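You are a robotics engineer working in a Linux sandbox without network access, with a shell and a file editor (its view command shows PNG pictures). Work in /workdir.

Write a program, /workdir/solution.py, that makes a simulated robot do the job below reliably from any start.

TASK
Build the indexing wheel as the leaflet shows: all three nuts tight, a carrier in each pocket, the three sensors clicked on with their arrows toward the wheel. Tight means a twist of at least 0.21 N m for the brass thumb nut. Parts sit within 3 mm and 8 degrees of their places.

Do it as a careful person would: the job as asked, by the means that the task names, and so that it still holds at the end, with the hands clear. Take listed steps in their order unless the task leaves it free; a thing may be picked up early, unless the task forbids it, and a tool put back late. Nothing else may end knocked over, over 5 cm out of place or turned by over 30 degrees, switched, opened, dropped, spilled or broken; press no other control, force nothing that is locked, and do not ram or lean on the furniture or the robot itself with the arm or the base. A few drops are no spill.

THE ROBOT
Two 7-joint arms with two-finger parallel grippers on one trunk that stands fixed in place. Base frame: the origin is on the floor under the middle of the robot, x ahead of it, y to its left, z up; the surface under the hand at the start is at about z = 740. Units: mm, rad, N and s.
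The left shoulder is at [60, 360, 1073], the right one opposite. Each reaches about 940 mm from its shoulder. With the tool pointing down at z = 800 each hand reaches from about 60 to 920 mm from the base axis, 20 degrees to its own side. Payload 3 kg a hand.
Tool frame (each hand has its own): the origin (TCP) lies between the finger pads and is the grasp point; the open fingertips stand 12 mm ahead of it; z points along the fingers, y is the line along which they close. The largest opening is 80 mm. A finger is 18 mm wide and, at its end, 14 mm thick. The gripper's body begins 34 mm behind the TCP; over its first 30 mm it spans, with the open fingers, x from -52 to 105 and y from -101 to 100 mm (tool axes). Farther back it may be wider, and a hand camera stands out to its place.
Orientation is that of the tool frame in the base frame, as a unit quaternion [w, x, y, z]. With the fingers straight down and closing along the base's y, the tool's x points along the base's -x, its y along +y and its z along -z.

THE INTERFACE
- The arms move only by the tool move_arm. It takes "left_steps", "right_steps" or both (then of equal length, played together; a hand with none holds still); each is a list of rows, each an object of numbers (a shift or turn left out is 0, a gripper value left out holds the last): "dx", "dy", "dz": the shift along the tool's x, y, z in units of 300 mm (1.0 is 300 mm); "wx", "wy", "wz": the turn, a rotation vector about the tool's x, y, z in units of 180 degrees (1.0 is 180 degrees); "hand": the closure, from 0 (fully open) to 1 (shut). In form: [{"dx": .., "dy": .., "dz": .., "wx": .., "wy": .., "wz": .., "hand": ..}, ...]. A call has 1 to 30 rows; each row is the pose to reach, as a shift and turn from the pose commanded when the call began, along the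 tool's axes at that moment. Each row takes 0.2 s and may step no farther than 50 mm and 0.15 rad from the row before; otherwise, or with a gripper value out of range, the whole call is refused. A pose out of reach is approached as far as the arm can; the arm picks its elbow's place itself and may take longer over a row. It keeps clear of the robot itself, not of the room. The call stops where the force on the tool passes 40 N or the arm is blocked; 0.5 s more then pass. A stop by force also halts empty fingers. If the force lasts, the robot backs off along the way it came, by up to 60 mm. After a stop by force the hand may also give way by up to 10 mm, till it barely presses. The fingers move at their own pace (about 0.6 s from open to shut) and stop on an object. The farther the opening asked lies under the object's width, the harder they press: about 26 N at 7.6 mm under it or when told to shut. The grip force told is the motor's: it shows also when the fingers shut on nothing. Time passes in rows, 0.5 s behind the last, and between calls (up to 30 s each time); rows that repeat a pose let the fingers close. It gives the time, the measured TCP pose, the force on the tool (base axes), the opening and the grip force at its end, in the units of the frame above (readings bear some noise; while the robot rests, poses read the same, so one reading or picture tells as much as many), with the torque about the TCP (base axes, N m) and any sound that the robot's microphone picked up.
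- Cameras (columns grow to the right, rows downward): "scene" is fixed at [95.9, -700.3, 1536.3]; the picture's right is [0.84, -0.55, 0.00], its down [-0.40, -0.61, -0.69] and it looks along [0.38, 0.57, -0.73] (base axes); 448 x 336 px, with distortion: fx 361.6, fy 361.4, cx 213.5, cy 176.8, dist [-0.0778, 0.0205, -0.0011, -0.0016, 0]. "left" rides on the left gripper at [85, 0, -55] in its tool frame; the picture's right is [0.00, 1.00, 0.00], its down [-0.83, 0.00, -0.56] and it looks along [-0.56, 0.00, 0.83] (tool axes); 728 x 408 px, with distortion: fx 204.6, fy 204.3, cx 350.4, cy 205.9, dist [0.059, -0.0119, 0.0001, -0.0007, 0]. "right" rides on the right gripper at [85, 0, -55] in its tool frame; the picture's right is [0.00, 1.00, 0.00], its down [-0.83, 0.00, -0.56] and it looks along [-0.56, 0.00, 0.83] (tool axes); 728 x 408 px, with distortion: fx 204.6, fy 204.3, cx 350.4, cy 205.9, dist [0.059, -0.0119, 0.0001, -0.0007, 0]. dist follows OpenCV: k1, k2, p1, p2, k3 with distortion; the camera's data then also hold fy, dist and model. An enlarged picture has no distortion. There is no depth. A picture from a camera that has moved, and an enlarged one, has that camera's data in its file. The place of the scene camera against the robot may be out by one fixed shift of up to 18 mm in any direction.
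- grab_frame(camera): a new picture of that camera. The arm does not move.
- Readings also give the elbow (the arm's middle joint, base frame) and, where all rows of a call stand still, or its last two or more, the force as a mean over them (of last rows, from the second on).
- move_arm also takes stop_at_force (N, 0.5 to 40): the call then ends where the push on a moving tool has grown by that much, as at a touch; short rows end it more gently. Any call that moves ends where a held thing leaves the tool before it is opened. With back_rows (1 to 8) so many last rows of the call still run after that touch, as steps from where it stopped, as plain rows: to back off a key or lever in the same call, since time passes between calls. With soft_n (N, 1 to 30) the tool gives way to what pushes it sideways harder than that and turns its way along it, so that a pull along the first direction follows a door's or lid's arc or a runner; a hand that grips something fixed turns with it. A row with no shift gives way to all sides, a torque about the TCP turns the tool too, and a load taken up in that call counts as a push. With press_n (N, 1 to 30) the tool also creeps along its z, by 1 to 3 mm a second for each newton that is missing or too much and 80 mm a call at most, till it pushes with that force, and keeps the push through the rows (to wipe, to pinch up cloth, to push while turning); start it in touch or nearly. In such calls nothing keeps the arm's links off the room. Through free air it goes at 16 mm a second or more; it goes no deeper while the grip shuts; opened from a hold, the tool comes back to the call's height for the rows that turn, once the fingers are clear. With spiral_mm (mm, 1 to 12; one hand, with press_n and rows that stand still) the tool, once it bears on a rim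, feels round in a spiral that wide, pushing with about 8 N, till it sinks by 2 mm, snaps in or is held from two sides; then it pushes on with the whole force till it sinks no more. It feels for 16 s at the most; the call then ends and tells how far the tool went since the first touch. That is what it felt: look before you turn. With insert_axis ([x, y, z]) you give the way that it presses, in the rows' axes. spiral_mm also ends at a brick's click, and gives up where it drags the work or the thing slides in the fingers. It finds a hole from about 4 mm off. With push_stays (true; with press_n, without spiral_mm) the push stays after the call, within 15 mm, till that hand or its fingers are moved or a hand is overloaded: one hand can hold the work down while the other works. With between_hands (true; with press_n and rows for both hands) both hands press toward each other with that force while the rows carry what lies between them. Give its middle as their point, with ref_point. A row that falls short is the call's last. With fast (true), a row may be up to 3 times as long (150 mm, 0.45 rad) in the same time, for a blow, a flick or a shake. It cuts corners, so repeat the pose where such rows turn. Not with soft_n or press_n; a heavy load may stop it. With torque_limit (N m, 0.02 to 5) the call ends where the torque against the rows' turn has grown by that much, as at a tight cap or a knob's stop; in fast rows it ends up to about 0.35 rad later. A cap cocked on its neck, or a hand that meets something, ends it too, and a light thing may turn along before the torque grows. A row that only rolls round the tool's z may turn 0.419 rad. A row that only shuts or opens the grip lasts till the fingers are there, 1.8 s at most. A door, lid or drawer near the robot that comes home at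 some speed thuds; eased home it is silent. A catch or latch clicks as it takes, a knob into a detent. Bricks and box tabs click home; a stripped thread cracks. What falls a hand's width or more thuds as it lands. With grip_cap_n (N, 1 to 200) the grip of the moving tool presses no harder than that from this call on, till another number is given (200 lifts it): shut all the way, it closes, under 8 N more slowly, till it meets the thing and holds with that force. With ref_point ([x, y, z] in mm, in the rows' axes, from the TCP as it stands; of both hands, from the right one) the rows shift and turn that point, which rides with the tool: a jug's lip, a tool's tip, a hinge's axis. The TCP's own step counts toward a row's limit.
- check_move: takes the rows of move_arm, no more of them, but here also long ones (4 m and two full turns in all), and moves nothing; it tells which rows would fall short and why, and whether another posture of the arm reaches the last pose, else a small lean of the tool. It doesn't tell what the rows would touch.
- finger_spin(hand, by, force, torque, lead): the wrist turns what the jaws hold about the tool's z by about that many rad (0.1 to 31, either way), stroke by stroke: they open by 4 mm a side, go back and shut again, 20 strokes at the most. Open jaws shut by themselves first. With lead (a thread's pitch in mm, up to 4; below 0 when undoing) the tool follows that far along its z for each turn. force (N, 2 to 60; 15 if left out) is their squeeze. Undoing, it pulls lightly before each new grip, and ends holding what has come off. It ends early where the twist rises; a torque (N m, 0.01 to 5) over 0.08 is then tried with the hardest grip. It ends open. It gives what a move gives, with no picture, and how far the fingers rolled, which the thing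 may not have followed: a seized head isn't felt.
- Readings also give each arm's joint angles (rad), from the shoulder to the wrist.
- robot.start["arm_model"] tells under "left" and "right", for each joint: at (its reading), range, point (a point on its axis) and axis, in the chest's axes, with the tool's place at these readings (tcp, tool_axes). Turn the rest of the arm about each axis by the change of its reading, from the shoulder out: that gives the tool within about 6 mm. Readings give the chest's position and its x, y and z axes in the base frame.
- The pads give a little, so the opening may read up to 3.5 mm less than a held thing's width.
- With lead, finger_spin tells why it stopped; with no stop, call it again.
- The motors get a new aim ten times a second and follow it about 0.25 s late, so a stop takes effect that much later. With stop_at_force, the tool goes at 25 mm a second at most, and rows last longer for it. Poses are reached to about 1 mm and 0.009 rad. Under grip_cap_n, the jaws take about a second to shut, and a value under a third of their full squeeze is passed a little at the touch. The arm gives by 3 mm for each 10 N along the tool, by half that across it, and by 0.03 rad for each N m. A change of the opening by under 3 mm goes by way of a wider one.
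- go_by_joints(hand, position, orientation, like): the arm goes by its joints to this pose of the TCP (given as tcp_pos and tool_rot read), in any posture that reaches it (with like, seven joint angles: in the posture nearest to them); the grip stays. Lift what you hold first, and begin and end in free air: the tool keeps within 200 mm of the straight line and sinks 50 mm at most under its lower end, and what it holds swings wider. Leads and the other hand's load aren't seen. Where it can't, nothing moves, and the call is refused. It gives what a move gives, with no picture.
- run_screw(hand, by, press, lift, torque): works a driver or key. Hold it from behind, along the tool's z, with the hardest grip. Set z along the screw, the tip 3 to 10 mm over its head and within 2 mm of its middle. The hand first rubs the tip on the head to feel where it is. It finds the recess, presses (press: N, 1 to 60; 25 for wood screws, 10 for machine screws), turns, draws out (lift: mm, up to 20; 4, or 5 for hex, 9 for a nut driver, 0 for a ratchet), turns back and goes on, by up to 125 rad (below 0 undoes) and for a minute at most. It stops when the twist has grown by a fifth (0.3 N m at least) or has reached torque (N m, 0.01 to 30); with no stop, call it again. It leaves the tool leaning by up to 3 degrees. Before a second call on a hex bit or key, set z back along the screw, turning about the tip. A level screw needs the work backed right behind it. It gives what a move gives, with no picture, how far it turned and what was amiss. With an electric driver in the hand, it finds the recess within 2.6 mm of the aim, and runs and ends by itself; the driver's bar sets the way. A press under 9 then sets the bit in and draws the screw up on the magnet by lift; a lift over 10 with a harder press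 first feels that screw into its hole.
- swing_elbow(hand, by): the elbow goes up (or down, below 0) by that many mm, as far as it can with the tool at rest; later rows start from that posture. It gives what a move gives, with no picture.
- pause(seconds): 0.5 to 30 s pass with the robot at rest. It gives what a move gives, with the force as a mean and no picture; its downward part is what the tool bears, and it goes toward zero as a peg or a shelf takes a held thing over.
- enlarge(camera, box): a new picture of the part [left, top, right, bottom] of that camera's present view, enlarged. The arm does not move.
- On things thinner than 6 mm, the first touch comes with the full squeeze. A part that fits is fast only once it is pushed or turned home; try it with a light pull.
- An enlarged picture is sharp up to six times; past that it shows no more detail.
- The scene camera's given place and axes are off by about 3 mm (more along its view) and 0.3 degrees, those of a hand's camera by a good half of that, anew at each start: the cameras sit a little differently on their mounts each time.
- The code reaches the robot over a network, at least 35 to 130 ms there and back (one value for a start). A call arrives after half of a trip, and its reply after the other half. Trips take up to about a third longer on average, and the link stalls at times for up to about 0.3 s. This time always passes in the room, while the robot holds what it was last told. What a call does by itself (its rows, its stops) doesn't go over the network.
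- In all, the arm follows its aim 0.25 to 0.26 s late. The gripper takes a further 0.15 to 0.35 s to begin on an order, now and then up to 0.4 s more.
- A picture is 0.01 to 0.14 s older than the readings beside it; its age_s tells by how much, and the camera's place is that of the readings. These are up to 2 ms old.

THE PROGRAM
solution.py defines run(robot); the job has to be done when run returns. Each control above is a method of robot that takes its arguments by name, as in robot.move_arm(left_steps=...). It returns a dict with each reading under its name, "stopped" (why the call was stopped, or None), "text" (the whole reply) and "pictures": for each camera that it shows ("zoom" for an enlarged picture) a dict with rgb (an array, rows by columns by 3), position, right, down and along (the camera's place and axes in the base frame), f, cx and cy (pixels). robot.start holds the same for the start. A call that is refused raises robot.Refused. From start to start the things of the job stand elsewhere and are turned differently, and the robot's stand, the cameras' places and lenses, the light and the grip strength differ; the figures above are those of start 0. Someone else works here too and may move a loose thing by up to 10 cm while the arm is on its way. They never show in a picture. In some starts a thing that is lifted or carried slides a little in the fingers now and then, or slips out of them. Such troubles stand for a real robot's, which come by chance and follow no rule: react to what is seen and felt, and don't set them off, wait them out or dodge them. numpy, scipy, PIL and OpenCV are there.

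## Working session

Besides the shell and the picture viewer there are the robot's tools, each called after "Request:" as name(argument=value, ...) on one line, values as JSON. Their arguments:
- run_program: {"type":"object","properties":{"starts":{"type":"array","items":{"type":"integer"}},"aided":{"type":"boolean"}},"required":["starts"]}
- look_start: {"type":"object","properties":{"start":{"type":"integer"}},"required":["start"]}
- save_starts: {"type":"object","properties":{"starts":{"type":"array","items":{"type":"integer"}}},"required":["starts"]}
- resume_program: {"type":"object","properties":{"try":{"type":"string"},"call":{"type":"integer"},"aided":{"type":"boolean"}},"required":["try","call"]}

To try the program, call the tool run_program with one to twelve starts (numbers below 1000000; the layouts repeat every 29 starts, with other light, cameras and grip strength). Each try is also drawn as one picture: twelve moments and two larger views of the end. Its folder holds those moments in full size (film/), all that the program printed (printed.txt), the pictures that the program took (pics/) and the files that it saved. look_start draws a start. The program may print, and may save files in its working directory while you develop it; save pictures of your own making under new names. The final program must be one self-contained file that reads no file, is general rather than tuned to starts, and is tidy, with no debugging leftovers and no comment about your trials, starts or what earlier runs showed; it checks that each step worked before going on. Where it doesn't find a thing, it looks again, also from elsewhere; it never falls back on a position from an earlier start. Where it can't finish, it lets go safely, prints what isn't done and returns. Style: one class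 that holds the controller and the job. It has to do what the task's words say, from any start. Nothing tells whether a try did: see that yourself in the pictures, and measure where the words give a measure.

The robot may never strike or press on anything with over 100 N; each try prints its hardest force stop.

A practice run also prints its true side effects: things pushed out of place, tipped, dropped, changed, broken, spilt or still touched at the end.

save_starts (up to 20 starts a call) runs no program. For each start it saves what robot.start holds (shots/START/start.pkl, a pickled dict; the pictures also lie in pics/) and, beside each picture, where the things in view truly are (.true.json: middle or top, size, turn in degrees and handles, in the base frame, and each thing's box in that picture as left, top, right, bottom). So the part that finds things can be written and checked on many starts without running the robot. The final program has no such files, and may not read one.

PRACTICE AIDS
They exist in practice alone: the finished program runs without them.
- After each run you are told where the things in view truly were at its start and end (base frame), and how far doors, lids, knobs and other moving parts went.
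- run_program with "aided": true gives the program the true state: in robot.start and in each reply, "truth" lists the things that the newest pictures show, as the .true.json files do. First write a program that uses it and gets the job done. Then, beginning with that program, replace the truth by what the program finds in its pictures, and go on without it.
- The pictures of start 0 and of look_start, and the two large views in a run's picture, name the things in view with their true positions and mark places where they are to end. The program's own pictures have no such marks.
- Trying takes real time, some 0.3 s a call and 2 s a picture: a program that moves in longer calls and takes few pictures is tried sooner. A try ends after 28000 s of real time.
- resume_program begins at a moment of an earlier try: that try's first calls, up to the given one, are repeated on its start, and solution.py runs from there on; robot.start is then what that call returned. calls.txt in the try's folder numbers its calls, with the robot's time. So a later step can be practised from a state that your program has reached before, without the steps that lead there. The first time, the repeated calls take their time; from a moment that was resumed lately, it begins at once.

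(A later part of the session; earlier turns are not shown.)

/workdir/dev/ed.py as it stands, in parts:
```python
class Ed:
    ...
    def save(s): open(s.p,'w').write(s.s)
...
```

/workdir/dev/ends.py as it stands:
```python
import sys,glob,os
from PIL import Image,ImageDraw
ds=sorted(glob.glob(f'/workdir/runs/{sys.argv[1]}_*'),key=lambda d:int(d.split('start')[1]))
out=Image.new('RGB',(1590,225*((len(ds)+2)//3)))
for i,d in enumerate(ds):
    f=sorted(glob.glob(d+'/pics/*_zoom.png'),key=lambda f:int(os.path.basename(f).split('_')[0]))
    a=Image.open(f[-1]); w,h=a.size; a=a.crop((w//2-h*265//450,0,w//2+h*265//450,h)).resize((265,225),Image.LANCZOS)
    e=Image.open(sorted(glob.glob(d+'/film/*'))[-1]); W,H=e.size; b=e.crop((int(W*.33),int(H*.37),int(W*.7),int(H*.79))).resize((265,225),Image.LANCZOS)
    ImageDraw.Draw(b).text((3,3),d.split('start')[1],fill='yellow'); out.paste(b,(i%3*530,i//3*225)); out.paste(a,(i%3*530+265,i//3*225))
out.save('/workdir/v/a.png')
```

Request:
run_program(starts=[1016,1017,1018,1019,1020,1021,1022,1024,1026,1030,1032,1033])

```text
start 1016: the program ran to its end; ended at 1339 s after 934 calls; force stops 0; side effects: none; picture: runs/030_start1016/film.png
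truly, at the start (base frame, mm): white spacer middle [384.0, -255.0, 748.0], turned -2.0 degrees; white spacer middle [294.0, 43.0, 748.0], turned -69.0 degrees; white spacer middle [284.0, -323.0, 748.0], turned 62.0 degrees; white spacer middle [450.0, 159.0, 748.0], turned -112.0 degrees; curved guide rail middle [426.0, -159.0, 745.0], turned 130.0 degrees; curved guide rail middle [360.0, 206.0, 745.0], turned -96.0 degrees; green thrust ring middle [275.0, 347.0, 745.0], turned 69.0 degrees; purple star wheel middle [560.0, 246.0, 748.0], turned 127.0 degrees; purple star wheel middle [624.0, 418.0, 748.0], turned -164.0 degrees; steel clamp collar middle [292.0, 110.0, 744.0], turned -56.0 degrees; white test carrier middle [313.0, -150.0, 763.0], turned -179.0 degrees; white test carrier middle [367.0, -372.0, 763.0], turned 164.0 degrees; white test carrier middle [495.0, -377.0, 763.0], turned 102.0 degrees; white test carrier middle [631.0, -250.0, 763.0], turned -94.0 degrees; brass thumb nut middle [366.0, -309.0, 748.0], turned 116.0 degrees; brass thumb nut middle [344.0, 320.0, 748.0], turned 90.0 degrees
truly, at the end (base frame, mm): white spacer middle [402.0, -47.0, 794.0], turned -21.0 degrees; white spacer middle [495.0, -47.0, 794.0], turned -158.0 degrees; white spacer middle [496.0, 86.0, 794.0], turned -23.0 degrees; curved guide rail middle [449.0, -54.0, 807.0], turned -91.0 degrees; curved guide rail middle [450.0, 94.0, 807.0], turned 89.0 degrees; purple star wheel middle [449.0, 20.0, 804.0], turned 90.0 degrees; purple star wheel middle [449.0, 20.0, 821.0], turned 179.0 degrees; white test carrier middle [451.0, 69.0, 809.0], turned -165.0 degrees; white test carrier middle [499.0, 19.0, 809.0], turned 178.0 degrees; white test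 carrier middle [448.0, -28.0, 809.0], turned 149.0 degrees; white test carrier middle [402.0, 20.0, 809.0], turned -5.0 degrees; brass thumb nut middle [495.0, -47.0, 820.0], turned 120.0 degrees; brass thumb nut middle [449.0, 20.0, 845.0], turned -34.0 degrees; brass thumb nut middle [403.0, 87.0, 820.0], turned 36.0 degrees; orange photo eye middle [355.0, 51.0, 802.0], turned -90.0 degrees; orange photo eye middle [355.0, -9.0, 802.0], turned -90.0 degrees

start 1017: the program ran to its end; ended at 1742 s after 1168 calls; force stops 0; side effects: none; picture: runs/030_start1017/film.png
truly, at the start (base frame, mm): white spacer middle [359.0, -118.0, 748.0], turned -105.0 degrees; white spacer middle [483.0, 375.0, 748.0], turned -63.0 degrees; white spacer middle [551.0, -207.0, 748.0], turned -142.0 degrees; white spacer middle [271.0, 132.0, 748.0], turned -145.0 degrees; curved guide rail middle [406.0, -380.0, 745.0], turned 77.0 degrees; curved guide rail middle [411.0, 225.0, 745.0], turned 86.0 degrees; green thrust ring middle [334.0, 398.0, 745.0], turned 83.0 degrees; purple star wheel middle [574.0, 227.0, 748.0], turned -78.0 degrees; purple star wheel middle [609.0, 383.0, 748.0], turned -131.0 degrees; steel clamp collar middle [463.0, 471.0, 744.0], turned -42.0 degrees; white test carrier middle [276.0, -195.0, 763.0], turned -135.0 degrees; white test carrier middle [270.0, -10.0, 763.0], turned 54.0 degrees; white test carrier middle [421.0, -158.0, 763.0], turned 31.0 degrees; white test carrier middle [557.0, -143.0, 763.0], turned -17.0 degrees; brass thumb nut middle [489.0, -181.0, 748.0], turned -26.0 degrees; brass thumb nut middle [295.0, 265.0, 748.0], turned -17.0 degrees
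truly, at the end (base frame, mm): white spacer middle [403.0, 85.0, 794.0], turned -110.0 degrees; white spacer middle [404.0, -46.0, 794.0], turned -141.0 degrees; white spacer middle [496.0, -47.0, 794.0], turned -158.0 degrees; white spacer middle [496.0, 86.0, 794.0], turned -124.0 degrees; curved guide rail middle [450.0, 93.0, 807.0], turned 90.0 degrees; curved guide rail middle [450.0, -54.0, 807.0], turned -90.0 degrees; purple star wheel middle [450.0, 20.0, 821.0], turned 180.0 degrees; purple star wheel middle [450.0, 20.0, 804.0], turned 180.0 degrees; steel clamp collar middle [449.0, 20.0, 833.0], turned -160.0 degrees; white test carrier middle [403.0, 20.0, 809.0], turned 161.0 degrees; white test carrier middle [499.0, 19.0, 809.0], turned 10.0 degrees; white test carrier middle [450.0, 67.0, 809.0], turned 61.0 degrees; white test carrier middle [450.0, -29.0, 809.0], turned 14.0 degrees; brass thumb nut middle [450.0, 20.0, 845.0], turned -89.0 degrees; brass thumb nut middle [403.0, 86.0, 820.0], turned -53.0 degrees; brass thumb nut middle [496.0, -47.0, 820.0], turned -135.0 degrees

start 1018: the program ran to its end; ended at 1699 s after 1197 calls; force stops 0; side effects: none; picture: runs/030_start1018/film.png
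truly, at the start (base frame, mm): white spacer middle [421.0, -364.0, 748.0], turned 116.0 degrees; white spacer middle [305.0, 175.0, 748.0], turned -16.0 degrees; white spacer middle [441.0, -236.0, 748.0], turned 141.0 degrees; white spacer middle [300.0, 112.0, 748.0], turned 164.0 degrees; curved guide rail middle [429.0, -166.0, 745.0], turned 67.0 degrees; curved guide rail middle [403.0, 228.0, 745.0], turned 120.0 degrees; green thrust ring middle [334.0, 13.0, 745.0], turned 117.0 degrees; purple star wheel middle [593.0, 223.0, 748.0], turned -75.0 degrees; purple star wheel middle [376.0, 384.0, 748.0], turned 61.0 degrees; steel clamp collar middle [563.0, 388.0, 744.0], turned 110.0 degrees; white test carrier middle [301.0, -260.0, 763.0], turned -159.0 degrees; white test carrier middle [698.0, -289.0, 763.0], turned -139.0 degrees; white test carrier middle [376.0, -270.0, 763.0], turned 12.0 degrees; white test carrier middle [552.0, -239.0, 763.0], turned -19.0 degrees; brass thumb nut middle [299.0, -185.0, 748.0], turned 37.0 degrees; brass thumb nut middle [511.0, 377.0, 748.0], turned -170.0 degrees
truly, at the end (base frame, mm): white spacer middle [452.0, -46.0, 794.0], turned 101.0 degrees; white spacer middle [547.0, 86.0, 794.0], turned 13.0 degrees; white spacer middle [546.0, -46.0, 794.0], turned -149.0 degrees; curved guide rail middle [499.0, -54.0, 807.0], turned -91.0 degrees; curved guide rail middle [500.0, 94.0, 807.0], turned 90.0 degrees; purple star wheel middle [500.0, 20.0, 821.0], turned -92.0 degrees; purple star wheel middle [500.0, 20.0, 804.0], turned -2.0 degrees; steel clamp collar middle [500.0, 20.0, 833.0], turned 61.0 degrees; white test carrier middle [452.0, 21.0, 809.0], turned 113.0 degrees; white test carrier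 middle [499.0, -28.0, 809.0], turned -94.0 degrees; white test carrier middle [548.0, 20.0, 809.0], turned 14.0 degrees; white test carrier middle [500.0, 69.0, 809.0], turned 14.0 degrees; brass thumb nut middle [546.0, -46.0, 820.0], turned 6.0 degrees; brass thumb nut middle [454.0, 87.0, 820.0], turned 130.0 degrees; brass thumb nut middle [500.0, 20.0, 845.0], turned 59.0 degrees; orange photo eye middle [406.0, 51.0, 802.0], turned -90.0 degrees

start 1019: the program ran to its end; ended at 1344 s after 996 calls; force stops 0; side effects: none; picture: runs/030_start1019/film.png
truly, at the start (base frame, mm): white spacer middle [497.0, -143.0, 748.0], turned -54.0 degrees; white spacer middle [321.0, 68.0, 748.0], turned 113.0 degrees; white spacer middle [521.0, -268.0, 748.0], turned 106.0 degrees; white spacer middle [604.0, 208.0, 748.0], turned 29.0 degrees; curved guide rail middle [491.0, -404.0, 745.0], turned 110.0 degrees; curved guide rail middle [496.0, 216.0, 745.0], turned 84.0 degrees; purple star wheel middle [475.0, 453.0, 748.0], turned -29.0 degrees; purple star wheel middle [697.0, 363.0, 748.0], turned -25.0 degrees; white test carrier middle [343.0, -247.0, 763.0], turned -67.0 degrees; white test carrier middle [635.0, -331.0, 763.0], turned -145.0 degrees; white test carrier middle [281.0, -125.0, 763.0], turned 127.0 degrees; white test carrier middle [486.0, -215.0, 763.0], turned -136.0 degrees; brass thumb nut middle [423.0, -170.0, 748.0], turned 137.0 degrees; brass thumb nut middle [325.0, -7.0, 748.0], turned -5.0 degrees; orange photo eye middle [327.0, -70.0, 756.0], turned 93.0 degrees; orange photo eye middle [403.0, -331.0, 756.0], turned -168.0 degrees
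truly, at the end (base frame, mm): white spacer middle [546.0, -46.0, 794.0], turned -54.0 degrees; white spacer middle [546.0, 87.0, 794.0], turned 128.0 degrees; white spacer middle [454.0, -45.0, 794.0], turned 67.0 degrees; white spacer middle [453.0, 87.0, 794.0], turned -46.0 degrees; curved guide rail middle [500.0, 95.0, 807.0], turned 90.0 degrees; curved guide rail middle [500.0, -54.0, 807.0], turned -90.0 degrees; purple star wheel middle [500.0, 21.0, 821.0], turned 178.0 degrees; purple star wheel middle [500.0, 21.0, 804.0], turned -92.0 degrees; steel clamp collar middle [500.0, 21.0, 833.0], turned -165.0 degrees; white test carrier middle [452.0, 20.0, 809.0], turned -7.0 degrees; white test carrier middle [499.0, -26.0, 809.0], turned -95.0 degrees; white test carrier middle [548.0, 20.0, 809.0], turned 97.0 degrees; white test carrier middle [500.0, 69.0, 809.0], turned -106.0 degrees; brass thumb nut middle [546.0, -46.0, 820.0], turned 96.0 degrees; brass thumb nut middle [453.0, 87.0, 820.0], turned 29.0 degrees; brass thumb nut middle [500.0, 20.0, 845.0], turned 179.0 degrees

start 1020: the program ran to its end; ended at 1353 s after 944 calls; force stops 0; side effects: none; picture: runs/030_start1020/film.png
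truly, at the start (base frame, mm): white spacer middle [454.0, -311.0, 748.0], turned -122.0 degrees; white spacer middle [304.0, -15.0, 748.0], turned 79.0 degrees; white spacer middle [574.0, -262.0, 748.0], turned 163.0 degrees; white spacer middle [338.0, 77.0, 748.0], turned -69.0 degrees; curved guide rail middle [442.0, -133.0, 745.0], turned -80.0 degrees; curved guide rail middle [358.0, 203.0, 745.0], turned -136.0 degrees; green thrust ring middle [468.0, 271.0, 745.0], turned -78.0 degrees; purple star wheel middle [579.0, 235.0, 748.0], turned -65.0 degrees; purple star wheel middle [565.0, 412.0, 748.0], turned 136.0 degrees; steel clamp collar middle [347.0, 416.0, 744.0], turned -95.0 degrees; white test carrier middle [535.0, -317.0, 763.0], turned -85.0 degrees; white test carrier middle [618.0, -180.0, 763.0], turned 161.0 degrees; white test carrier middle [637.0, -278.0, 763.0], turned -57.0 degrees; white test carrier middle [557.0, -121.0, 763.0], turned 1.0 degrees; brass thumb nut middle [327.0, -263.0, 748.0], turned 159.0 degrees; brass thumb nut middle [338.0, 296.0, 748.0], turned 84.0 degrees
truly, at the end (base frame, mm): white spacer middle [452.0, -47.0, 794.0], turned -101.0 degrees; white spacer middle [546.0, -47.0, 794.0], turned 21.0 degrees; white spacer middle [453.0, 86.0, 794.0], turned -121.0 degrees; white spacer middle [545.0, 86.0, 794.0], turned -54.0 degrees; curved guide rail middle [499.0, -54.0, 807.0], turned -90.0 degrees; curved guide rail middle [500.0, 94.0, 807.0], turned 90.0 degrees; green thrust ring middle [500.0, 20.0, 791.0], turned -113.0 degrees; purple star wheel middle [500.0, 20.0, 821.0], turned -92.0 degrees; purple star wheel middle [499.0, 20.0, 804.0], turned 89.0 degrees; steel clamp collar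 middle [499.0, 19.0, 833.0], turned -162.0 degrees; white test carrier middle [547.0, 19.0, 809.0], turned -71.0 degrees; white test carrier middle [500.0, -28.0, 809.0], turned -168.0 degrees; white test carrier middle [500.0, 69.0, 809.0], turned -13.0 degrees; white test carrier middle [453.0, 20.0, 809.0], turned 61.0 degrees; brass thumb nut middle [453.0, 86.0, 820.0], turned -164.0 degrees; brass thumb nut middle [546.0, -47.0, 820.0], turned 37.0 degrees

start 1021: the program ran to its end; ended at 1299 s after 949 calls; force stops 0; side effects: none; picture: runs/030_start1021/film.png
truly, at the start (base frame, mm): white spacer middle [599.0, -197.0, 748.0], turned 38.0 degrees; white spacer middle [295.0, 299.0, 748.0], turned -69.0 degrees; white spacer middle [410.0, -118.0, 748.0], turned -25.0 degrees; white spacer middle [303.0, 181.0, 748.0], turned -112.0 degrees; curved guide rail middle [577.0, -135.0, 745.0], turned -77.0 degrees; curved guide rail middle [473.0, 430.0, 745.0], turned 177.0 degrees; green thrust ring middle [309.0, 36.0, 745.0], turned -61.0 degrees; purple star wheel middle [432.0, 247.0, 748.0], turned 4.0 degrees; purple star wheel middle [585.0, 355.0, 748.0], turned 93.0 degrees; steel clamp collar middle [407.0, 423.0, 744.0], turned -13.0 degrees; white test carrier middle [403.0, -295.0, 763.0], turned 41.0 degrees; white test carrier middle [733.0, -326.0, 763.0], turned -127.0 degrees; white test carrier middle [537.0, -380.0, 763.0], turned 157.0 degrees; white test carrier middle [325.0, -309.0, 763.0], turned -117.0 degrees; brass thumb nut middle [345.0, -380.0, 748.0], turned 34.0 degrees; brass thumb nut middle [316.0, 227.0, 748.0], turned 24.0 degrees
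truly, at the end (base frame, mm): white spacer middle [454.0, -47.0, 794.0], turned 38.0 degrees; white spacer middle [547.0, -47.0, 794.0], turned -24.0 degrees; white spacer middle [546.0, 86.0, 794.0], turned -36.0 degrees; curved guide rail middle [500.0, -54.0, 807.0], turned -90.0 degrees; curved guide rail middle [500.0, 94.0, 807.0], turned 90.0 degrees; purple star wheel middle [500.0, 20.0, 804.0], turned -1.0 degrees; purple star wheel middle [500.0, 20.0, 821.0], turned 89.0 degrees; steel clamp collar middle [500.0, 20.0, 833.0], turned -63.0 degrees; white test carrier middle [548.0, 20.0, 809.0], turned 42.0 degrees; white test carrier middle [500.0, -28.0, 809.0], turned -82.0 degrees; white test carrier middle [500.0, 68.0, 809.0], turned -142.0 degrees; white test carrier middle [452.0, 20.0, 809.0], turned -42.0 degrees; brass thumb nut middle [500.0, 20.0, 845.0], turned -116.0 degrees; brass thumb nut middle [453.0, 86.0, 820.0], turned -31.0 degrees; brass thumb nut middle [547.0, -46.0, 820.0], turned 16.0 degrees; orange photo eye middle [406.0, 50.0, 802.0], turned -89.0 degrees

start 1022: the program ran to its end; ended at 1392 s after 944 calls; force stops 0; side effects: iw nut0 on the floor; picture: runs/030_start1022/film.png
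truly, at the start (base frame, mm): white spacer middle [602.0, -300.0, 748.0], turned 21.0 degrees; white spacer middle [485.0, 244.0, 748.0], turned 141.0 degrees; white spacer middle [353.0, -184.0, 748.0], turned -2.0 degrees; white spacer middle [348.0, -116.0, 748.0], turned 41.0 degrees; curved guide rail middle [456.0, -174.0, 745.0], turned -75.0 degrees; curved guide rail middle [398.0, 302.0, 745.0], turned -173.0 degrees; green thrust ring middle [369.0, 166.0, 745.0], turned 152.0 degrees; purple star wheel middle [595.0, 210.0, 748.0], turned -70.0 degrees; purple star wheel middle [566.0, 424.0, 748.0], turned 148.0 degrees; steel clamp collar middle [379.0, 441.0, 744.0], turned -65.0 degrees; white test carrier middle [297.0, -137.0, 763.0], turned 165.0 degrees; white test carrier middle [410.0, -454.0, 763.0], turned 120.0 degrees; white test carrier middle [601.0, -200.0, 763.0], turned -15.0 degrees; white test carrier middle [479.0, -249.0, 763.0], turned -89.0 degrees; brass thumb nut middle [300.0, -363.0, 748.0], turned -172.0 degrees; brass thumb nut middle [453.0, 163.0, 748.0], turned -67.0 degrees
truly, at the end (base frame, mm): white spacer middle [454.0, 86.0, 794.0], turned 67.0 degrees; white spacer middle [547.0, 86.0, 794.0], turned 170.0 degrees; white spacer middle [547.0, -46.0, 794.0], turned -21.0 degrees; white spacer middle [454.0, -46.0, 794.0], turned 41.0 degrees; curved guide rail middle [499.0, -54.0, 807.0], turned -90.0 degrees; curved guide rail middle [500.0, 94.0, 807.0], turned 90.0 degrees; purple star wheel middle [500.0, 20.0, 821.0], turned -90.0 degrees; purple star wheel middle [500.0, 20.0, 804.0], turned 180.0 degrees; steel clamp collar middle [500.0, 21.0, 834.0], turned -169.0 degrees; white test carrier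 middle [297.0, -137.0, 763.0], turned 165.0 degrees; white test carrier middle [410.0, -454.0, 763.0], turned 120.0 degrees; white test carrier middle [601.0, -200.0, 763.0], turned -15.0 degrees; white test carrier middle [479.0, -249.0, 763.0], turned -89.0 degrees; brass thumb nut middle [546.0, -46.0, 820.0], turned -149.0 degrees; brass thumb nut middle [453.0, 87.0, 820.0], turned -119.0 degrees; orange photo eye middle [509.0, -356.0, 756.0], turned 106.0 degrees
Stopped: no nut is to be seen. Not done: nut, carrier, carrier, carrier, carrier, sensor, sensor, scanner

start 1024: the program ran to its end; ended at 1297 s after 949 calls; force stops 0; side effects: none; picture: runs/030_start1024/film.png
truly, at the start (base frame, mm): white spacer middle [525.0, -358.0, 748.0], turned -119.0 degrees; white spacer middle [293.0, 148.0, 748.0], turned 157.0 degrees; white spacer middle [293.0, -215.0, 748.0], turned -82.0 degrees; white spacer middle [468.0, 194.0, 748.0], turned -125.0 degrees; curved guide rail middle [400.0, -151.0, 745.0], turned -81.0 degrees; curved guide rail middle [348.0, 117.0, 745.0], turned 1.0 degrees; green thrust ring middle [288.0, 33.0, 745.0], turned -139.0 degrees; purple star wheel middle [594.0, 214.0, 748.0], turned -64.0 degrees; purple star wheel middle [642.0, 418.0, 748.0], turned -162.0 degrees; steel clamp collar middle [322.0, 266.0, 744.0], turned 151.0 degrees; white test carrier middle [593.0, -409.0, 763.0], turned 160.0 degrees; white test carrier middle [314.0, -291.0, 763.0], turned 128.0 degrees; white test carrier middle [337.0, -48.0, 763.0], turned -91.0 degrees; white test carrier middle [588.0, -219.0, 763.0], turned -100.0 degrees; brass thumb nut middle [407.0, -264.0, 748.0], turned -103.0 degrees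; brass thumb nut middle [413.0, 298.0, 748.0], turned 15.0 degrees
truly, at the end (base frame, mm): white spacer middle [545.0, 87.0, 794.0], turned -173.0 degrees; white spacer middle [546.0, -45.0, 794.0], turned -140.0 degrees; curved guide rail middle [499.0, 94.0, 807.0], turned 90.0 degrees; curved guide rail middle [501.0, -53.0, 807.0], turned -90.0 degrees; purple star wheel middle [499.0, 20.0, 804.0], turned -90.0 degrees; purple star wheel middle [499.0, 20.0, 821.0], turned 179.0 degrees; steel clamp collar middle [499.0, 20.0, 833.0], turned 106.0 degrees; white test carrier middle [499.0, -28.0, 809.0], turned -155.0 degrees; white test carrier middle [499.0, 68.0, 809.0], turned 175.0 degrees; white test carrier middle [548.0, 20.0, 809.0], turned -76.0 degrees; white test carrier middle [452.0, 19.0, 809.0], turned -113.0 degrees; brass thumb nut middle [452.0, 86.0, 820.0], turned -70.0 degrees; brass thumb nut middle [546.0, -46.0, 820.0], turned -21.0 degrees; brass thumb nut middle [499.0, 20.0, 845.0], turned 3.0 degrees; orange photo eye middle [406.0, -11.0, 802.0], turned -90.0 degrees; orange photo eye middle [405.0, 49.0, 802.0], turned -90.0 degrees

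start 1026: the program ran to its end; ended at 1298 s after 950 calls; force stops 0; side effects: none; picture: runs/030_start1026/film.png
truly, at the start (base frame, mm): white spacer middle [398.0, -251.0, 748.0], turned 105.0 degrees; white spacer middle [335.0, 358.0, 748.0], turned -99.0 degrees; white spacer middle [345.0, 60.0, 748.0], turned 110.0 degrees; white spacer middle [382.0, 371.0, 748.0], turned 74.0 degrees; curved guide rail middle [603.0, -188.0, 745.0], turned -9.0 degrees; curved guide rail middle [402.0, 211.0, 745.0], turned 94.0 degrees; green thrust ring middle [386.0, 317.0, 745.0], turned -90.0 degrees; purple star wheel middle [595.0, 210.0, 748.0], turned -70.0 degrees; purple star wheel middle [523.0, 362.0, 748.0], turned 76.0 degrees; steel clamp collar middle [647.0, 350.0, 744.0], turned 138.0 degrees; white test carrier middle [422.0, -178.0, 763.0], turned 11.0 degrees; white test carrier middle [558.0, -295.0, 763.0], turned 27.0 degrees; white test carrier middle [522.0, -443.0, 763.0], turned 121.0 degrees; white test carrier middle [362.0, -421.0, 763.0], turned 43.0 degrees; brass thumb nut middle [306.0, 13.0, 748.0], turned -180.0 degrees; brass thumb nut middle [283.0, 86.0, 748.0], turned -176.0 degrees
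truly, at the end (base frame, mm): white spacer middle [546.0, -47.0, 794.0], turned -174.0 degrees; white spacer middle [545.0, 87.0, 794.0], turned 15.0 degrees; curved guide rail middle [499.0, 94.0, 807.0], turned 90.0 degrees; curved guide rail middle [499.0, -54.0, 807.0], turned -90.0 degrees; purple star wheel middle [499.0, 20.0, 821.0], turned -91.0 degrees; purple star wheel middle [499.0, 20.0, 804.0], turned -1.0 degrees; steel clamp collar middle [499.0, 20.0, 833.0], turned 88.0 degrees; white test carrier middle [500.0, 68.0, 809.0], turned 41.0 degrees; white test carrier middle [451.0, 20.0, 809.0], turned 117.0 degrees; white test carrier middle [500.0, -27.0, 809.0], turned -179.0 degrees; white test carrier middle [547.0, 20.0, 809.0], turned 75.0 degrees; brass thumb nut middle [453.0, 87.0, 820.0], turned -151.0 degrees; brass thumb nut middle [546.0, -46.0, 820.0], turned -170.0 degrees; brass thumb nut middle [499.0, 20.0, 845.0], turned 32.0 degrees; orange photo eye middle [405.0, -10.0, 802.0], turned -90.0 degrees; orange photo eye middle [405.0, 50.0, 802.0], turned -90.0 degrees

start 1030: the program ran to its end; ended at 4034 s after 2615 calls; force stops 0; side effects: none; picture: runs/030_start1030/film.png
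truly, at the start (base frame, mm): white spacer middle [332.0, -230.0, 748.0], turned -114.0 degrees; white spacer middle [347.0, 25.0, 748.0], turned 72.0 degrees; white spacer middle [349.0, -325.0, 748.0], turned -40.0 degrees; white spacer middle [331.0, 109.0, 748.0], turned 167.0 degrees; curved guide rail middle [556.0, -204.0, 745.0], turned -158.0 degrees; curved guide rail middle [395.0, 201.0, 745.0], turned 159.0 degrees; green thrust ring middle [656.0, 0.0, 745.0], turned -16.0 degrees; purple star wheel middle [572.0, 220.0, 748.0], turned -83.0 degrees; purple star wheel middle [546.0, 413.0, 748.0], turned 81.0 degrees; steel clamp collar middle [300.0, 425.0, 744.0], turned -68.0 degrees; white test carrier middle [311.0, -39.0, 763.0], turned 169.0 degrees; white test carrier middle [419.0, -248.0, 763.0], turned 0.0 degrees; white test carrier middle [528.0, -352.0, 763.0], turned 162.0 degrees; white test carrier middle [664.0, -279.0, 763.0], turned 121.0 degrees; brass thumb nut middle [339.0, -126.0, 748.0], turned 32.0 degrees; brass thumb nut middle [348.0, 350.0, 748.0], turned -70.0 degrees
truly, at the end (base frame, mm): white spacer middle [453.0, 86.0, 794.0], turned 148.0 degrees; white spacer middle [547.0, -46.0, 794.0], turned -10.0 degrees; white spacer middle [546.0, 87.0, 794.0], turned -158.0 degrees; curved guide rail middle [500.0, -54.0, 807.0], turned -90.0 degrees; curved guide rail middle [500.0, 93.0, 807.0], turned 90.0 degrees; green thrust ring middle [500.0, 20.0, 791.0], turned 69.0 degrees; purple star wheel middle [500.0, 20.0, 821.0], turned -90.0 degrees; purple star wheel middle [500.0, 20.0, 804.0], turned 0.0 degrees; steel clamp collar middle [500.0, 20.0, 833.0], turned -102.0 degrees; white test carrier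 middle [500.0, 67.0, 809.0], turned 177.0 degrees; white test carrier middle [548.0, 20.0, 809.0], turned -1.0 degrees; white test carrier middle [501.0, -28.0, 809.0], turned -153.0 degrees; white test carrier middle [452.0, 19.0, 809.0], turned 106.0 degrees; brass thumb nut middle [500.0, 20.0, 845.0], turned -52.0 degrees; brass thumb nut middle [453.0, 86.0, 820.0], turned -115.0 degrees; brass thumb nut middle [547.0, -46.0, 820.0], turned -171.0 degrees

start 1032: the program ran to its end; ended at 1923 s after 1294 calls; force stops 0; side effects: none; picture: runs/030_start1032/film.png
truly, at the start (base frame, mm): white spacer middle [588.0, -114.0, 748.0], turned 37.0 degrees; white spacer middle [391.0, 275.0, 748.0], turned -120.0 degrees; white spacer middle [406.0, -136.0, 748.0], turned 97.0 degrees; white spacer middle [537.0, 169.0, 748.0], turned 177.0 degrees; curved guide rail middle [303.0, -222.0, 745.0], turned -72.0 degrees; curved guide rail middle [432.0, 171.0, 745.0], turned -87.0 degrees; green thrust ring middle [300.0, 292.0, 745.0], turned 10.0 degrees; purple star wheel middle [585.0, 283.0, 748.0], turned -89.0 degrees; purple star wheel middle [439.0, 400.0, 748.0], turned 72.0 degrees; steel clamp collar middle [468.0, 290.0, 744.0], turned -135.0 degrees; white test carrier middle [289.0, -1.0, 763.0], turned 79.0 degrees; white test carrier middle [467.0, -262.0, 763.0], turned 173.0 degrees; white test carrier middle [384.0, -302.0, 763.0], turned -112.0 degrees; white test carrier middle [610.0, -339.0, 763.0], turned -150.0 degrees; brass thumb nut middle [499.0, -131.0, 748.0], turned 79.0 degrees; brass thumb nut middle [282.0, 69.0, 748.0], turned -142.0 degrees
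truly, at the end (base frame, mm): white spacer middle [497.0, -46.0, 794.0], turned 143.0 degrees; white spacer middle [496.0, 86.0, 794.0], turned -90.0 degrees; white spacer middle [403.0, 86.0, 794.0], turned 98.0 degrees; white spacer middle [404.0, -46.0, 794.0], turned 87.0 degrees; curved guide rail middle [450.0, -54.0, 807.0], turned -90.0 degrees; curved guide rail middle [450.0, 94.0, 807.0], turned 90.0 degrees; green thrust ring middle [450.0, 19.0, 791.0], turned -22.0 degrees; purple star wheel middle [450.0, 20.0, 821.0], turned 179.0 degrees; purple star wheel middle [450.0, 20.0, 804.0], turned -1.0 degrees; steel clamp collar middle [450.0, 20.0, 833.0], turned -163.0 degrees; white test carrier middle [496.0, 20.0, 809.0], turned 80.0 degrees; white test carrier middle [450.0, -28.0, 809.0], turned -158.0 degrees; white test carrier middle [450.0, 68.0, 809.0], turned -68.0 degrees; white test carrier middle [402.0, 19.0, 809.0], turned -54.0 degrees; brass thumb nut middle [496.0, -46.0, 820.0], turned 60.0 degrees; brass thumb nut middle [403.0, 86.0, 820.0], turned 180.0 degrees

start 1033: the program ran to its end; ended at 1259 s after 910 calls; force stops 0; side effects: none; picture: runs/030_start1033/film.png
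truly, at the start (base frame, mm): white spacer middle [669.0, -268.0, 748.0], turned 92.0 degrees; white spacer middle [444.0, 212.0, 748.0], turned -154.0 degrees; white spacer middle [437.0, 1.0, 748.0], turned -15.0 degrees; white spacer middle [419.0, -120.0, 748.0], turned -133.0 degrees; curved guide rail middle [519.0, -359.0, 745.0], turned -39.0 degrees; curved guide rail middle [415.0, 328.0, 745.0], turned 11.0 degrees; green thrust ring middle [529.0, 249.0, 745.0], turned 13.0 degrees; purple star wheel middle [695.0, 210.0, 748.0], turned -71.0 degrees; purple star wheel middle [685.0, 380.0, 748.0], turned 49.0 degrees; steel clamp collar middle [552.0, 387.0, 744.0], turned -138.0 degrees; white test carrier middle [799.0, -268.0, 763.0], turned -110.0 degrees; white test carrier middle [721.0, -231.0, 763.0], turned -180.0 degrees; white test carrier middle [403.0, -183.0, 763.0], turned 73.0 degrees; white test carrier middle [665.0, -155.0, 763.0], turned -29.0 degrees; brass thumb nut middle [544.0, -190.0, 748.0], turned -44.0 degrees; brass thumb nut middle [403.0, 139.0, 748.0], turned -68.0 degrees
truly, at the end (base frame, mm): white spacer middle [645.0, -47.0, 794.0], turned 120.0 degrees; white spacer middle [646.0, 86.0, 794.0], turned -124.0 degrees; white spacer middle [553.0, 86.0, 794.0], turned -62.0 degrees; white spacer middle [552.0, -46.0, 794.0], turned -150.0 degrees; curved guide rail middle [598.0, -53.0, 807.0], turned -91.0 degrees; curved guide rail middle [600.0, 94.0, 807.0], turned 89.0 degrees; green thrust ring middle [599.0, 20.0, 791.0], turned -3.0 degrees; purple star wheel middle [599.0, 20.0, 821.0], turned -92.0 degrees; purple star wheel middle [599.0, 20.0, 804.0], turned -1.0 degrees; steel clamp collar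 middle [600.0, 20.0, 833.0], turned 172.0 degrees; white test carrier middle [552.0, 20.0, 809.0], turned -125.0 degrees; white test carrier middle [599.0, -29.0, 809.0], turned -150.0 degrees; white test carrier middle [648.0, 19.0, 809.0], turned 58.0 degrees; white test carrier middle [601.0, 67.0, 809.0], turned 0.0 degrees; brass thumb nut middle [645.0, -46.0, 820.0], turned -60.0 degrees; brass thumb nut middle [553.0, 87.0, 820.0], turned -90.0 degrees
```

```bash
cd /workdir; python3 dev/ends.py 030; cp v/a.png v/b.png; for s in 1022 1030 1032 1017 1018; do ls runs/030_start$s/pics | grep -c zoom.png; done; ls runs/030_start1022/pics | sed -n '1,12p'; grep -v -E ' s (move_arm|pause|enlarge|go_by_joints)$' runs/030_start1022/calls.txt | head; cat runs/030_start1022/pics/$(ls runs/030_start1022/pics | grep zoom.json | head -1)
```

```text
184
525
214
191
194
000_left.json
000_left.png
000_right.json
000_right.png
000_scene.json
000_scene.png
006_zoom.json
006_zoom.png
010_zoom.json
010_zoom.png
013_zoom.json
013_zoom.png
{"position": [353.2, 1.3, 1127.2], "right": [0.0044, 1.0, 0.0002], "down": [0.9024, -0.004, 0.4309], "along": [0.4308, -0.0017, -0.9025], "f": 212.8, "cx": 345.7, "cy": 206.5, "age_s": 0.029}
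```

View /workdir/v/b.png

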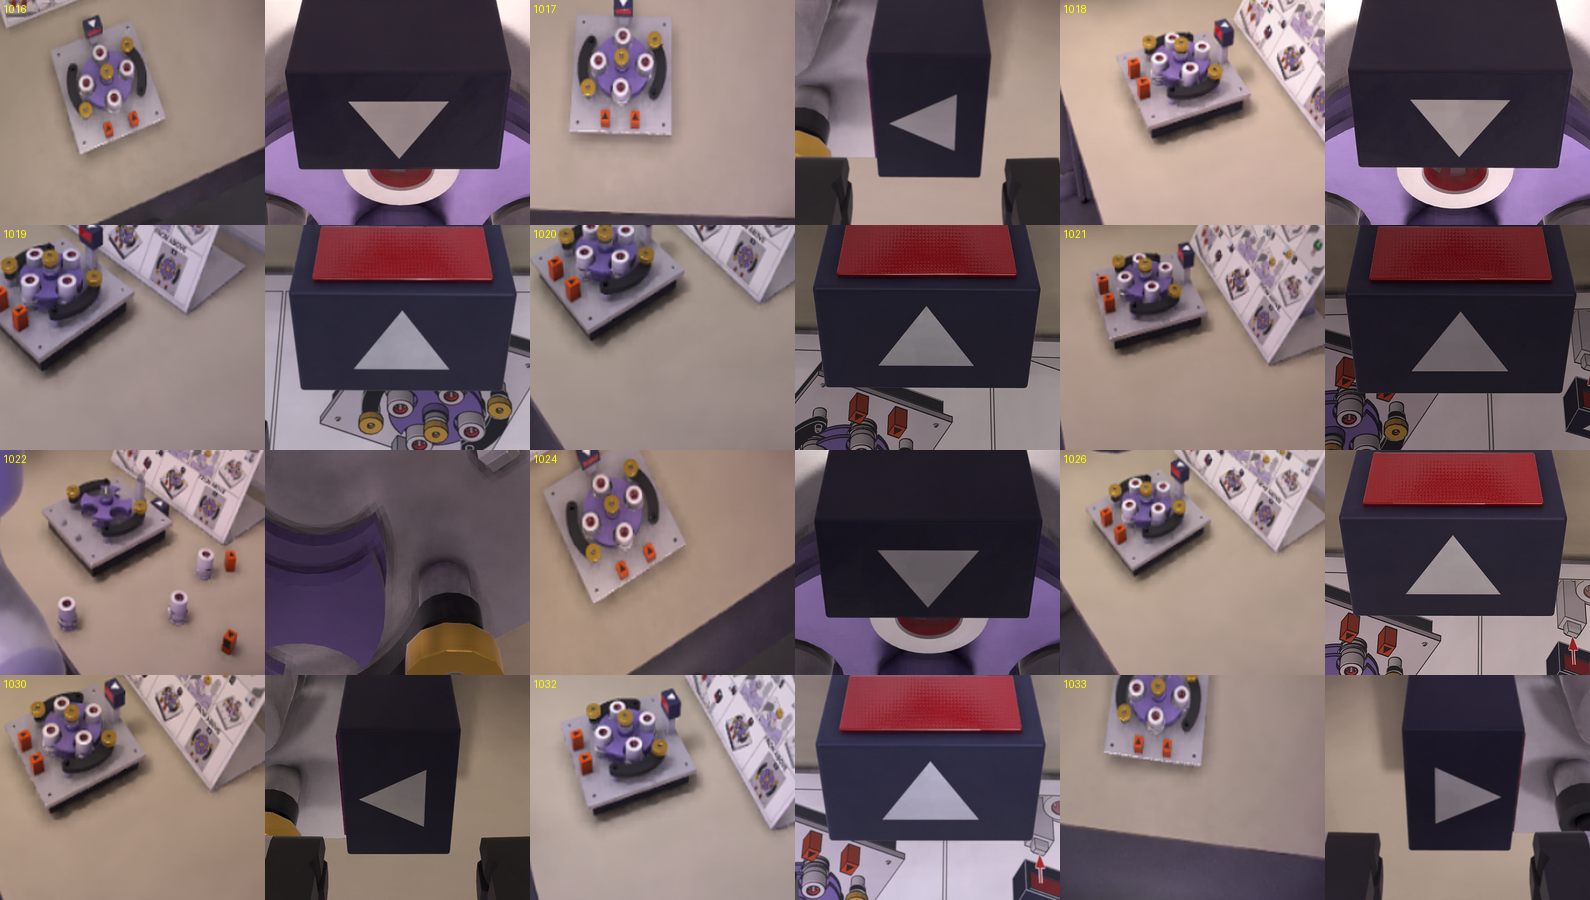

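```bash
cd /workdir && cat > dev/sheet.py <<'E'
"""sheet.py RUN first last step cols [out]"""
import sys,glob,os
from PIL import Image,ImageDraw
f=sorted(glob.glob(f'/workdir/runs/{sys.argv[1]}/pics/*_zoom.png'),key=lambda f:int(os.path.basename(f).split('_')[0]))
a,b,s,c=map(int,sys.argv[2:6]); idx=list(range(a,min(b,len(f)),s)); w=1600//c; h=w*408//728
out=Image.new('RGB',(w*c,h*((len(idx)+c-1)//c)))
for k,i in enumerate(idx):
    im=Image.open(f[i]).resize((w,h),Image.LANCZOS); ImageDraw.Draw(im).text((2,1),str(i),fill='yellow'); out.paste(im,(k%c*w,k//c*h))
out.save('/workdir/v/'+(sys.argv[6] if len(sys.argv)>6 else 'a')+'.png')
E
python3 dev/sheet.py 030_start1022 54 154 1 10 a;  python3 dev/sheet.py 030_start1030 20 525 3 13 b
```

```text
(no output)
```

View /workdir/v/a.png

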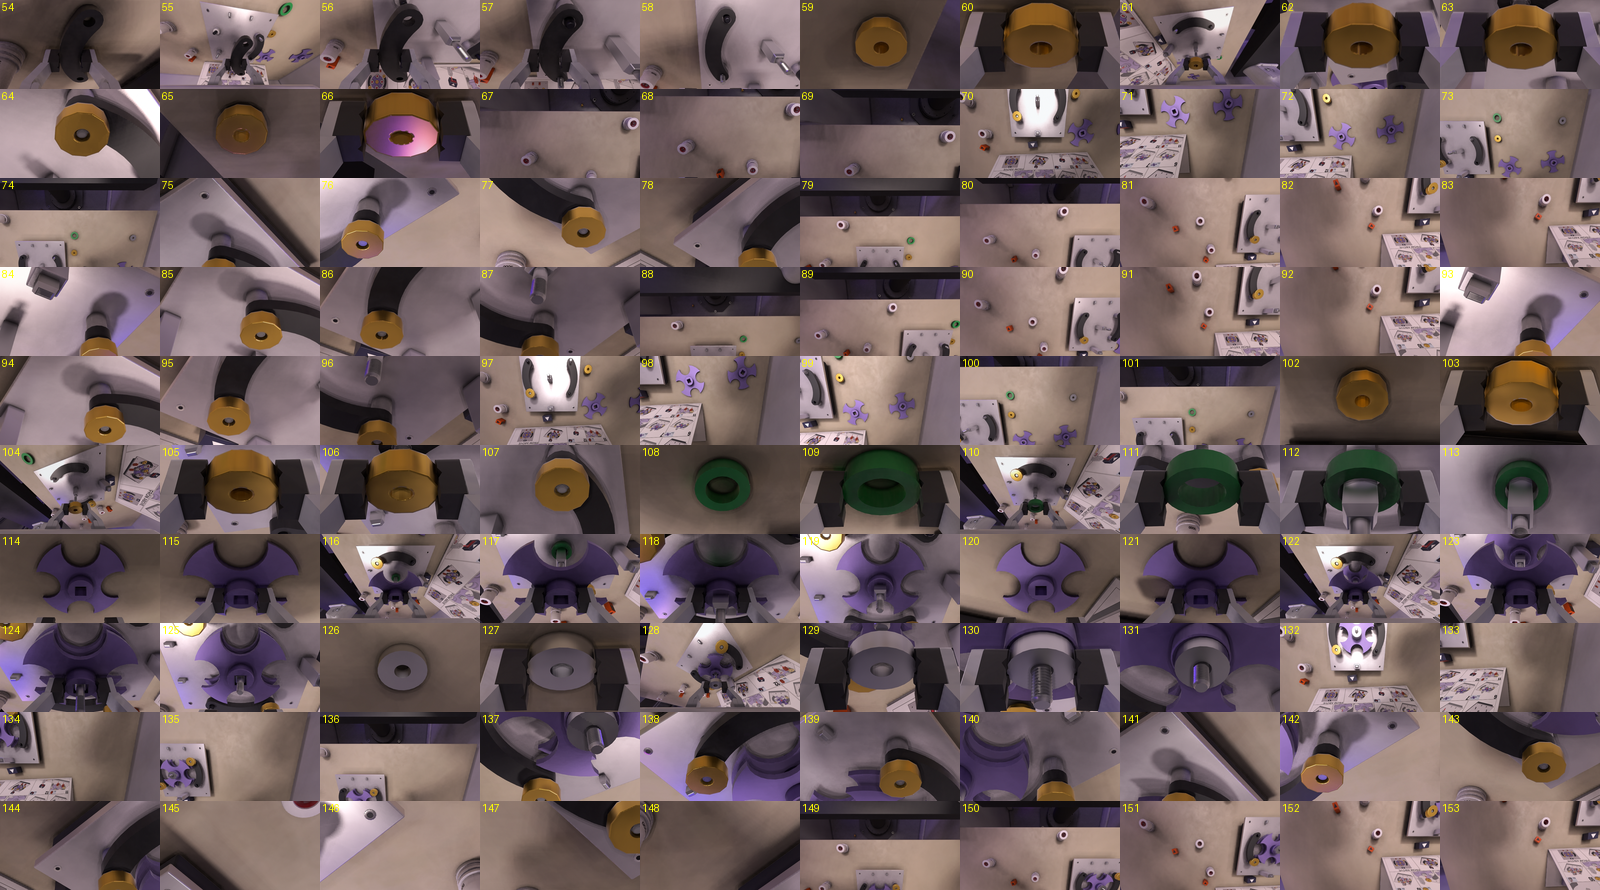

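View /workdir/v/b.png

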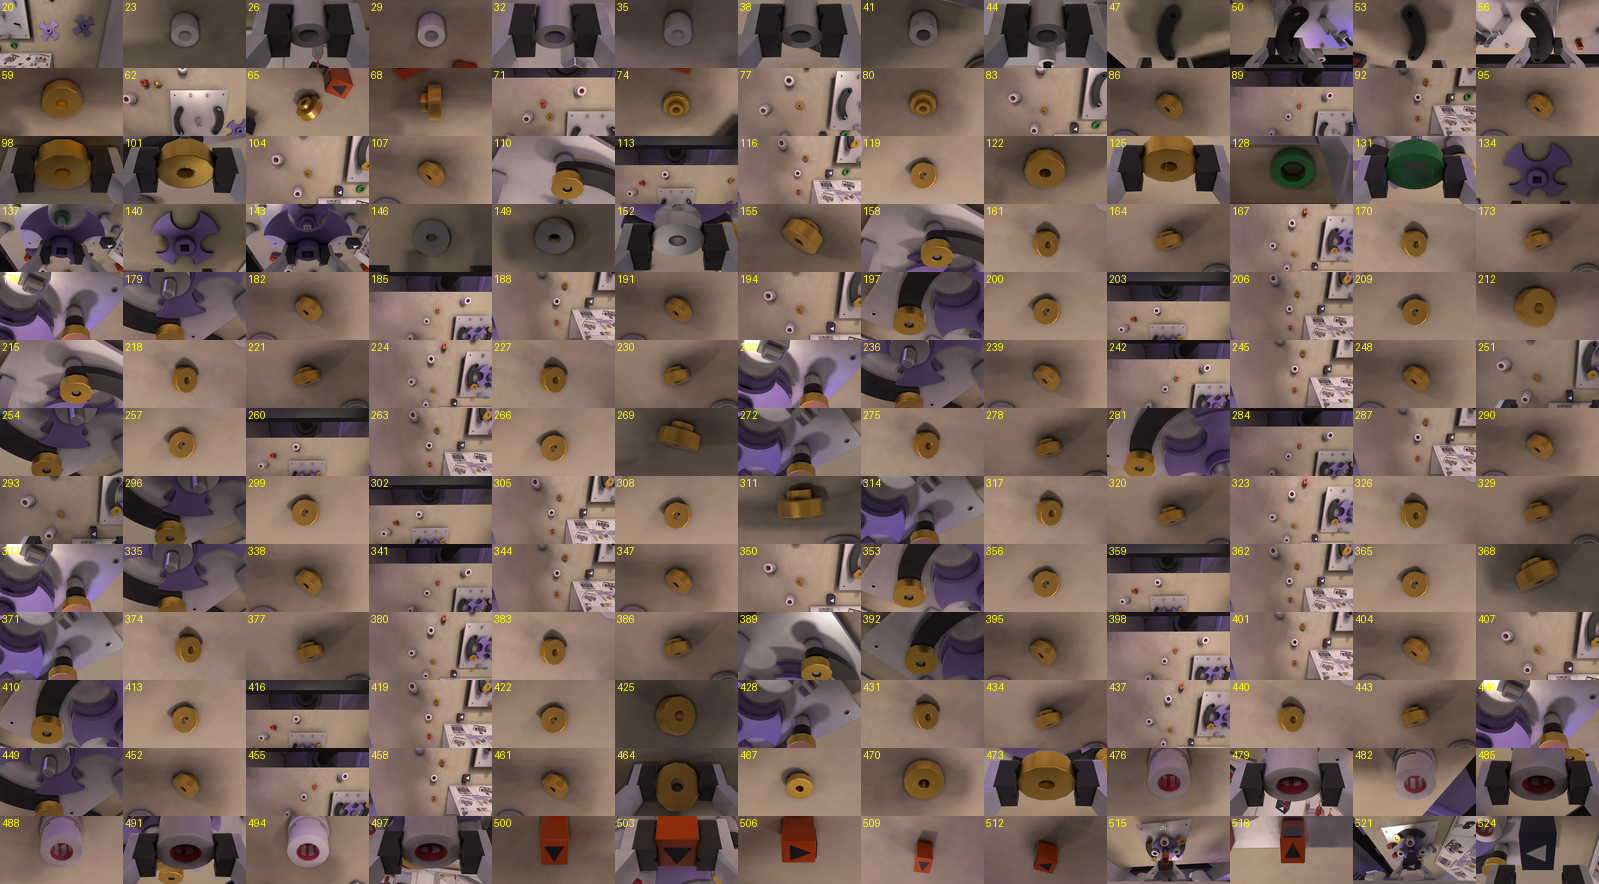

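```bash
cd /workdir && python3 dev/sheet.py 030_start1017 23 200 2 16 a;  python3 dev/sheet.py 030_start1018 23 200 2 16 b; python3 dev/sheet.py 030_start1032 23 215 2 16 c; python3 -c "
from PIL import Image
ims=[Image.open(f'/workdir/v/{n}.png') for n in 'abc']; o=Image.new('RGB',(1600,sum(i.size[1]+8 for i in ims)),'white'); y=0
for i in ims: o.paste(i,(0,y)); y+=i.size[1]+8
o.save('/workdir/v/a.png')"
```

```text
(no output)
```

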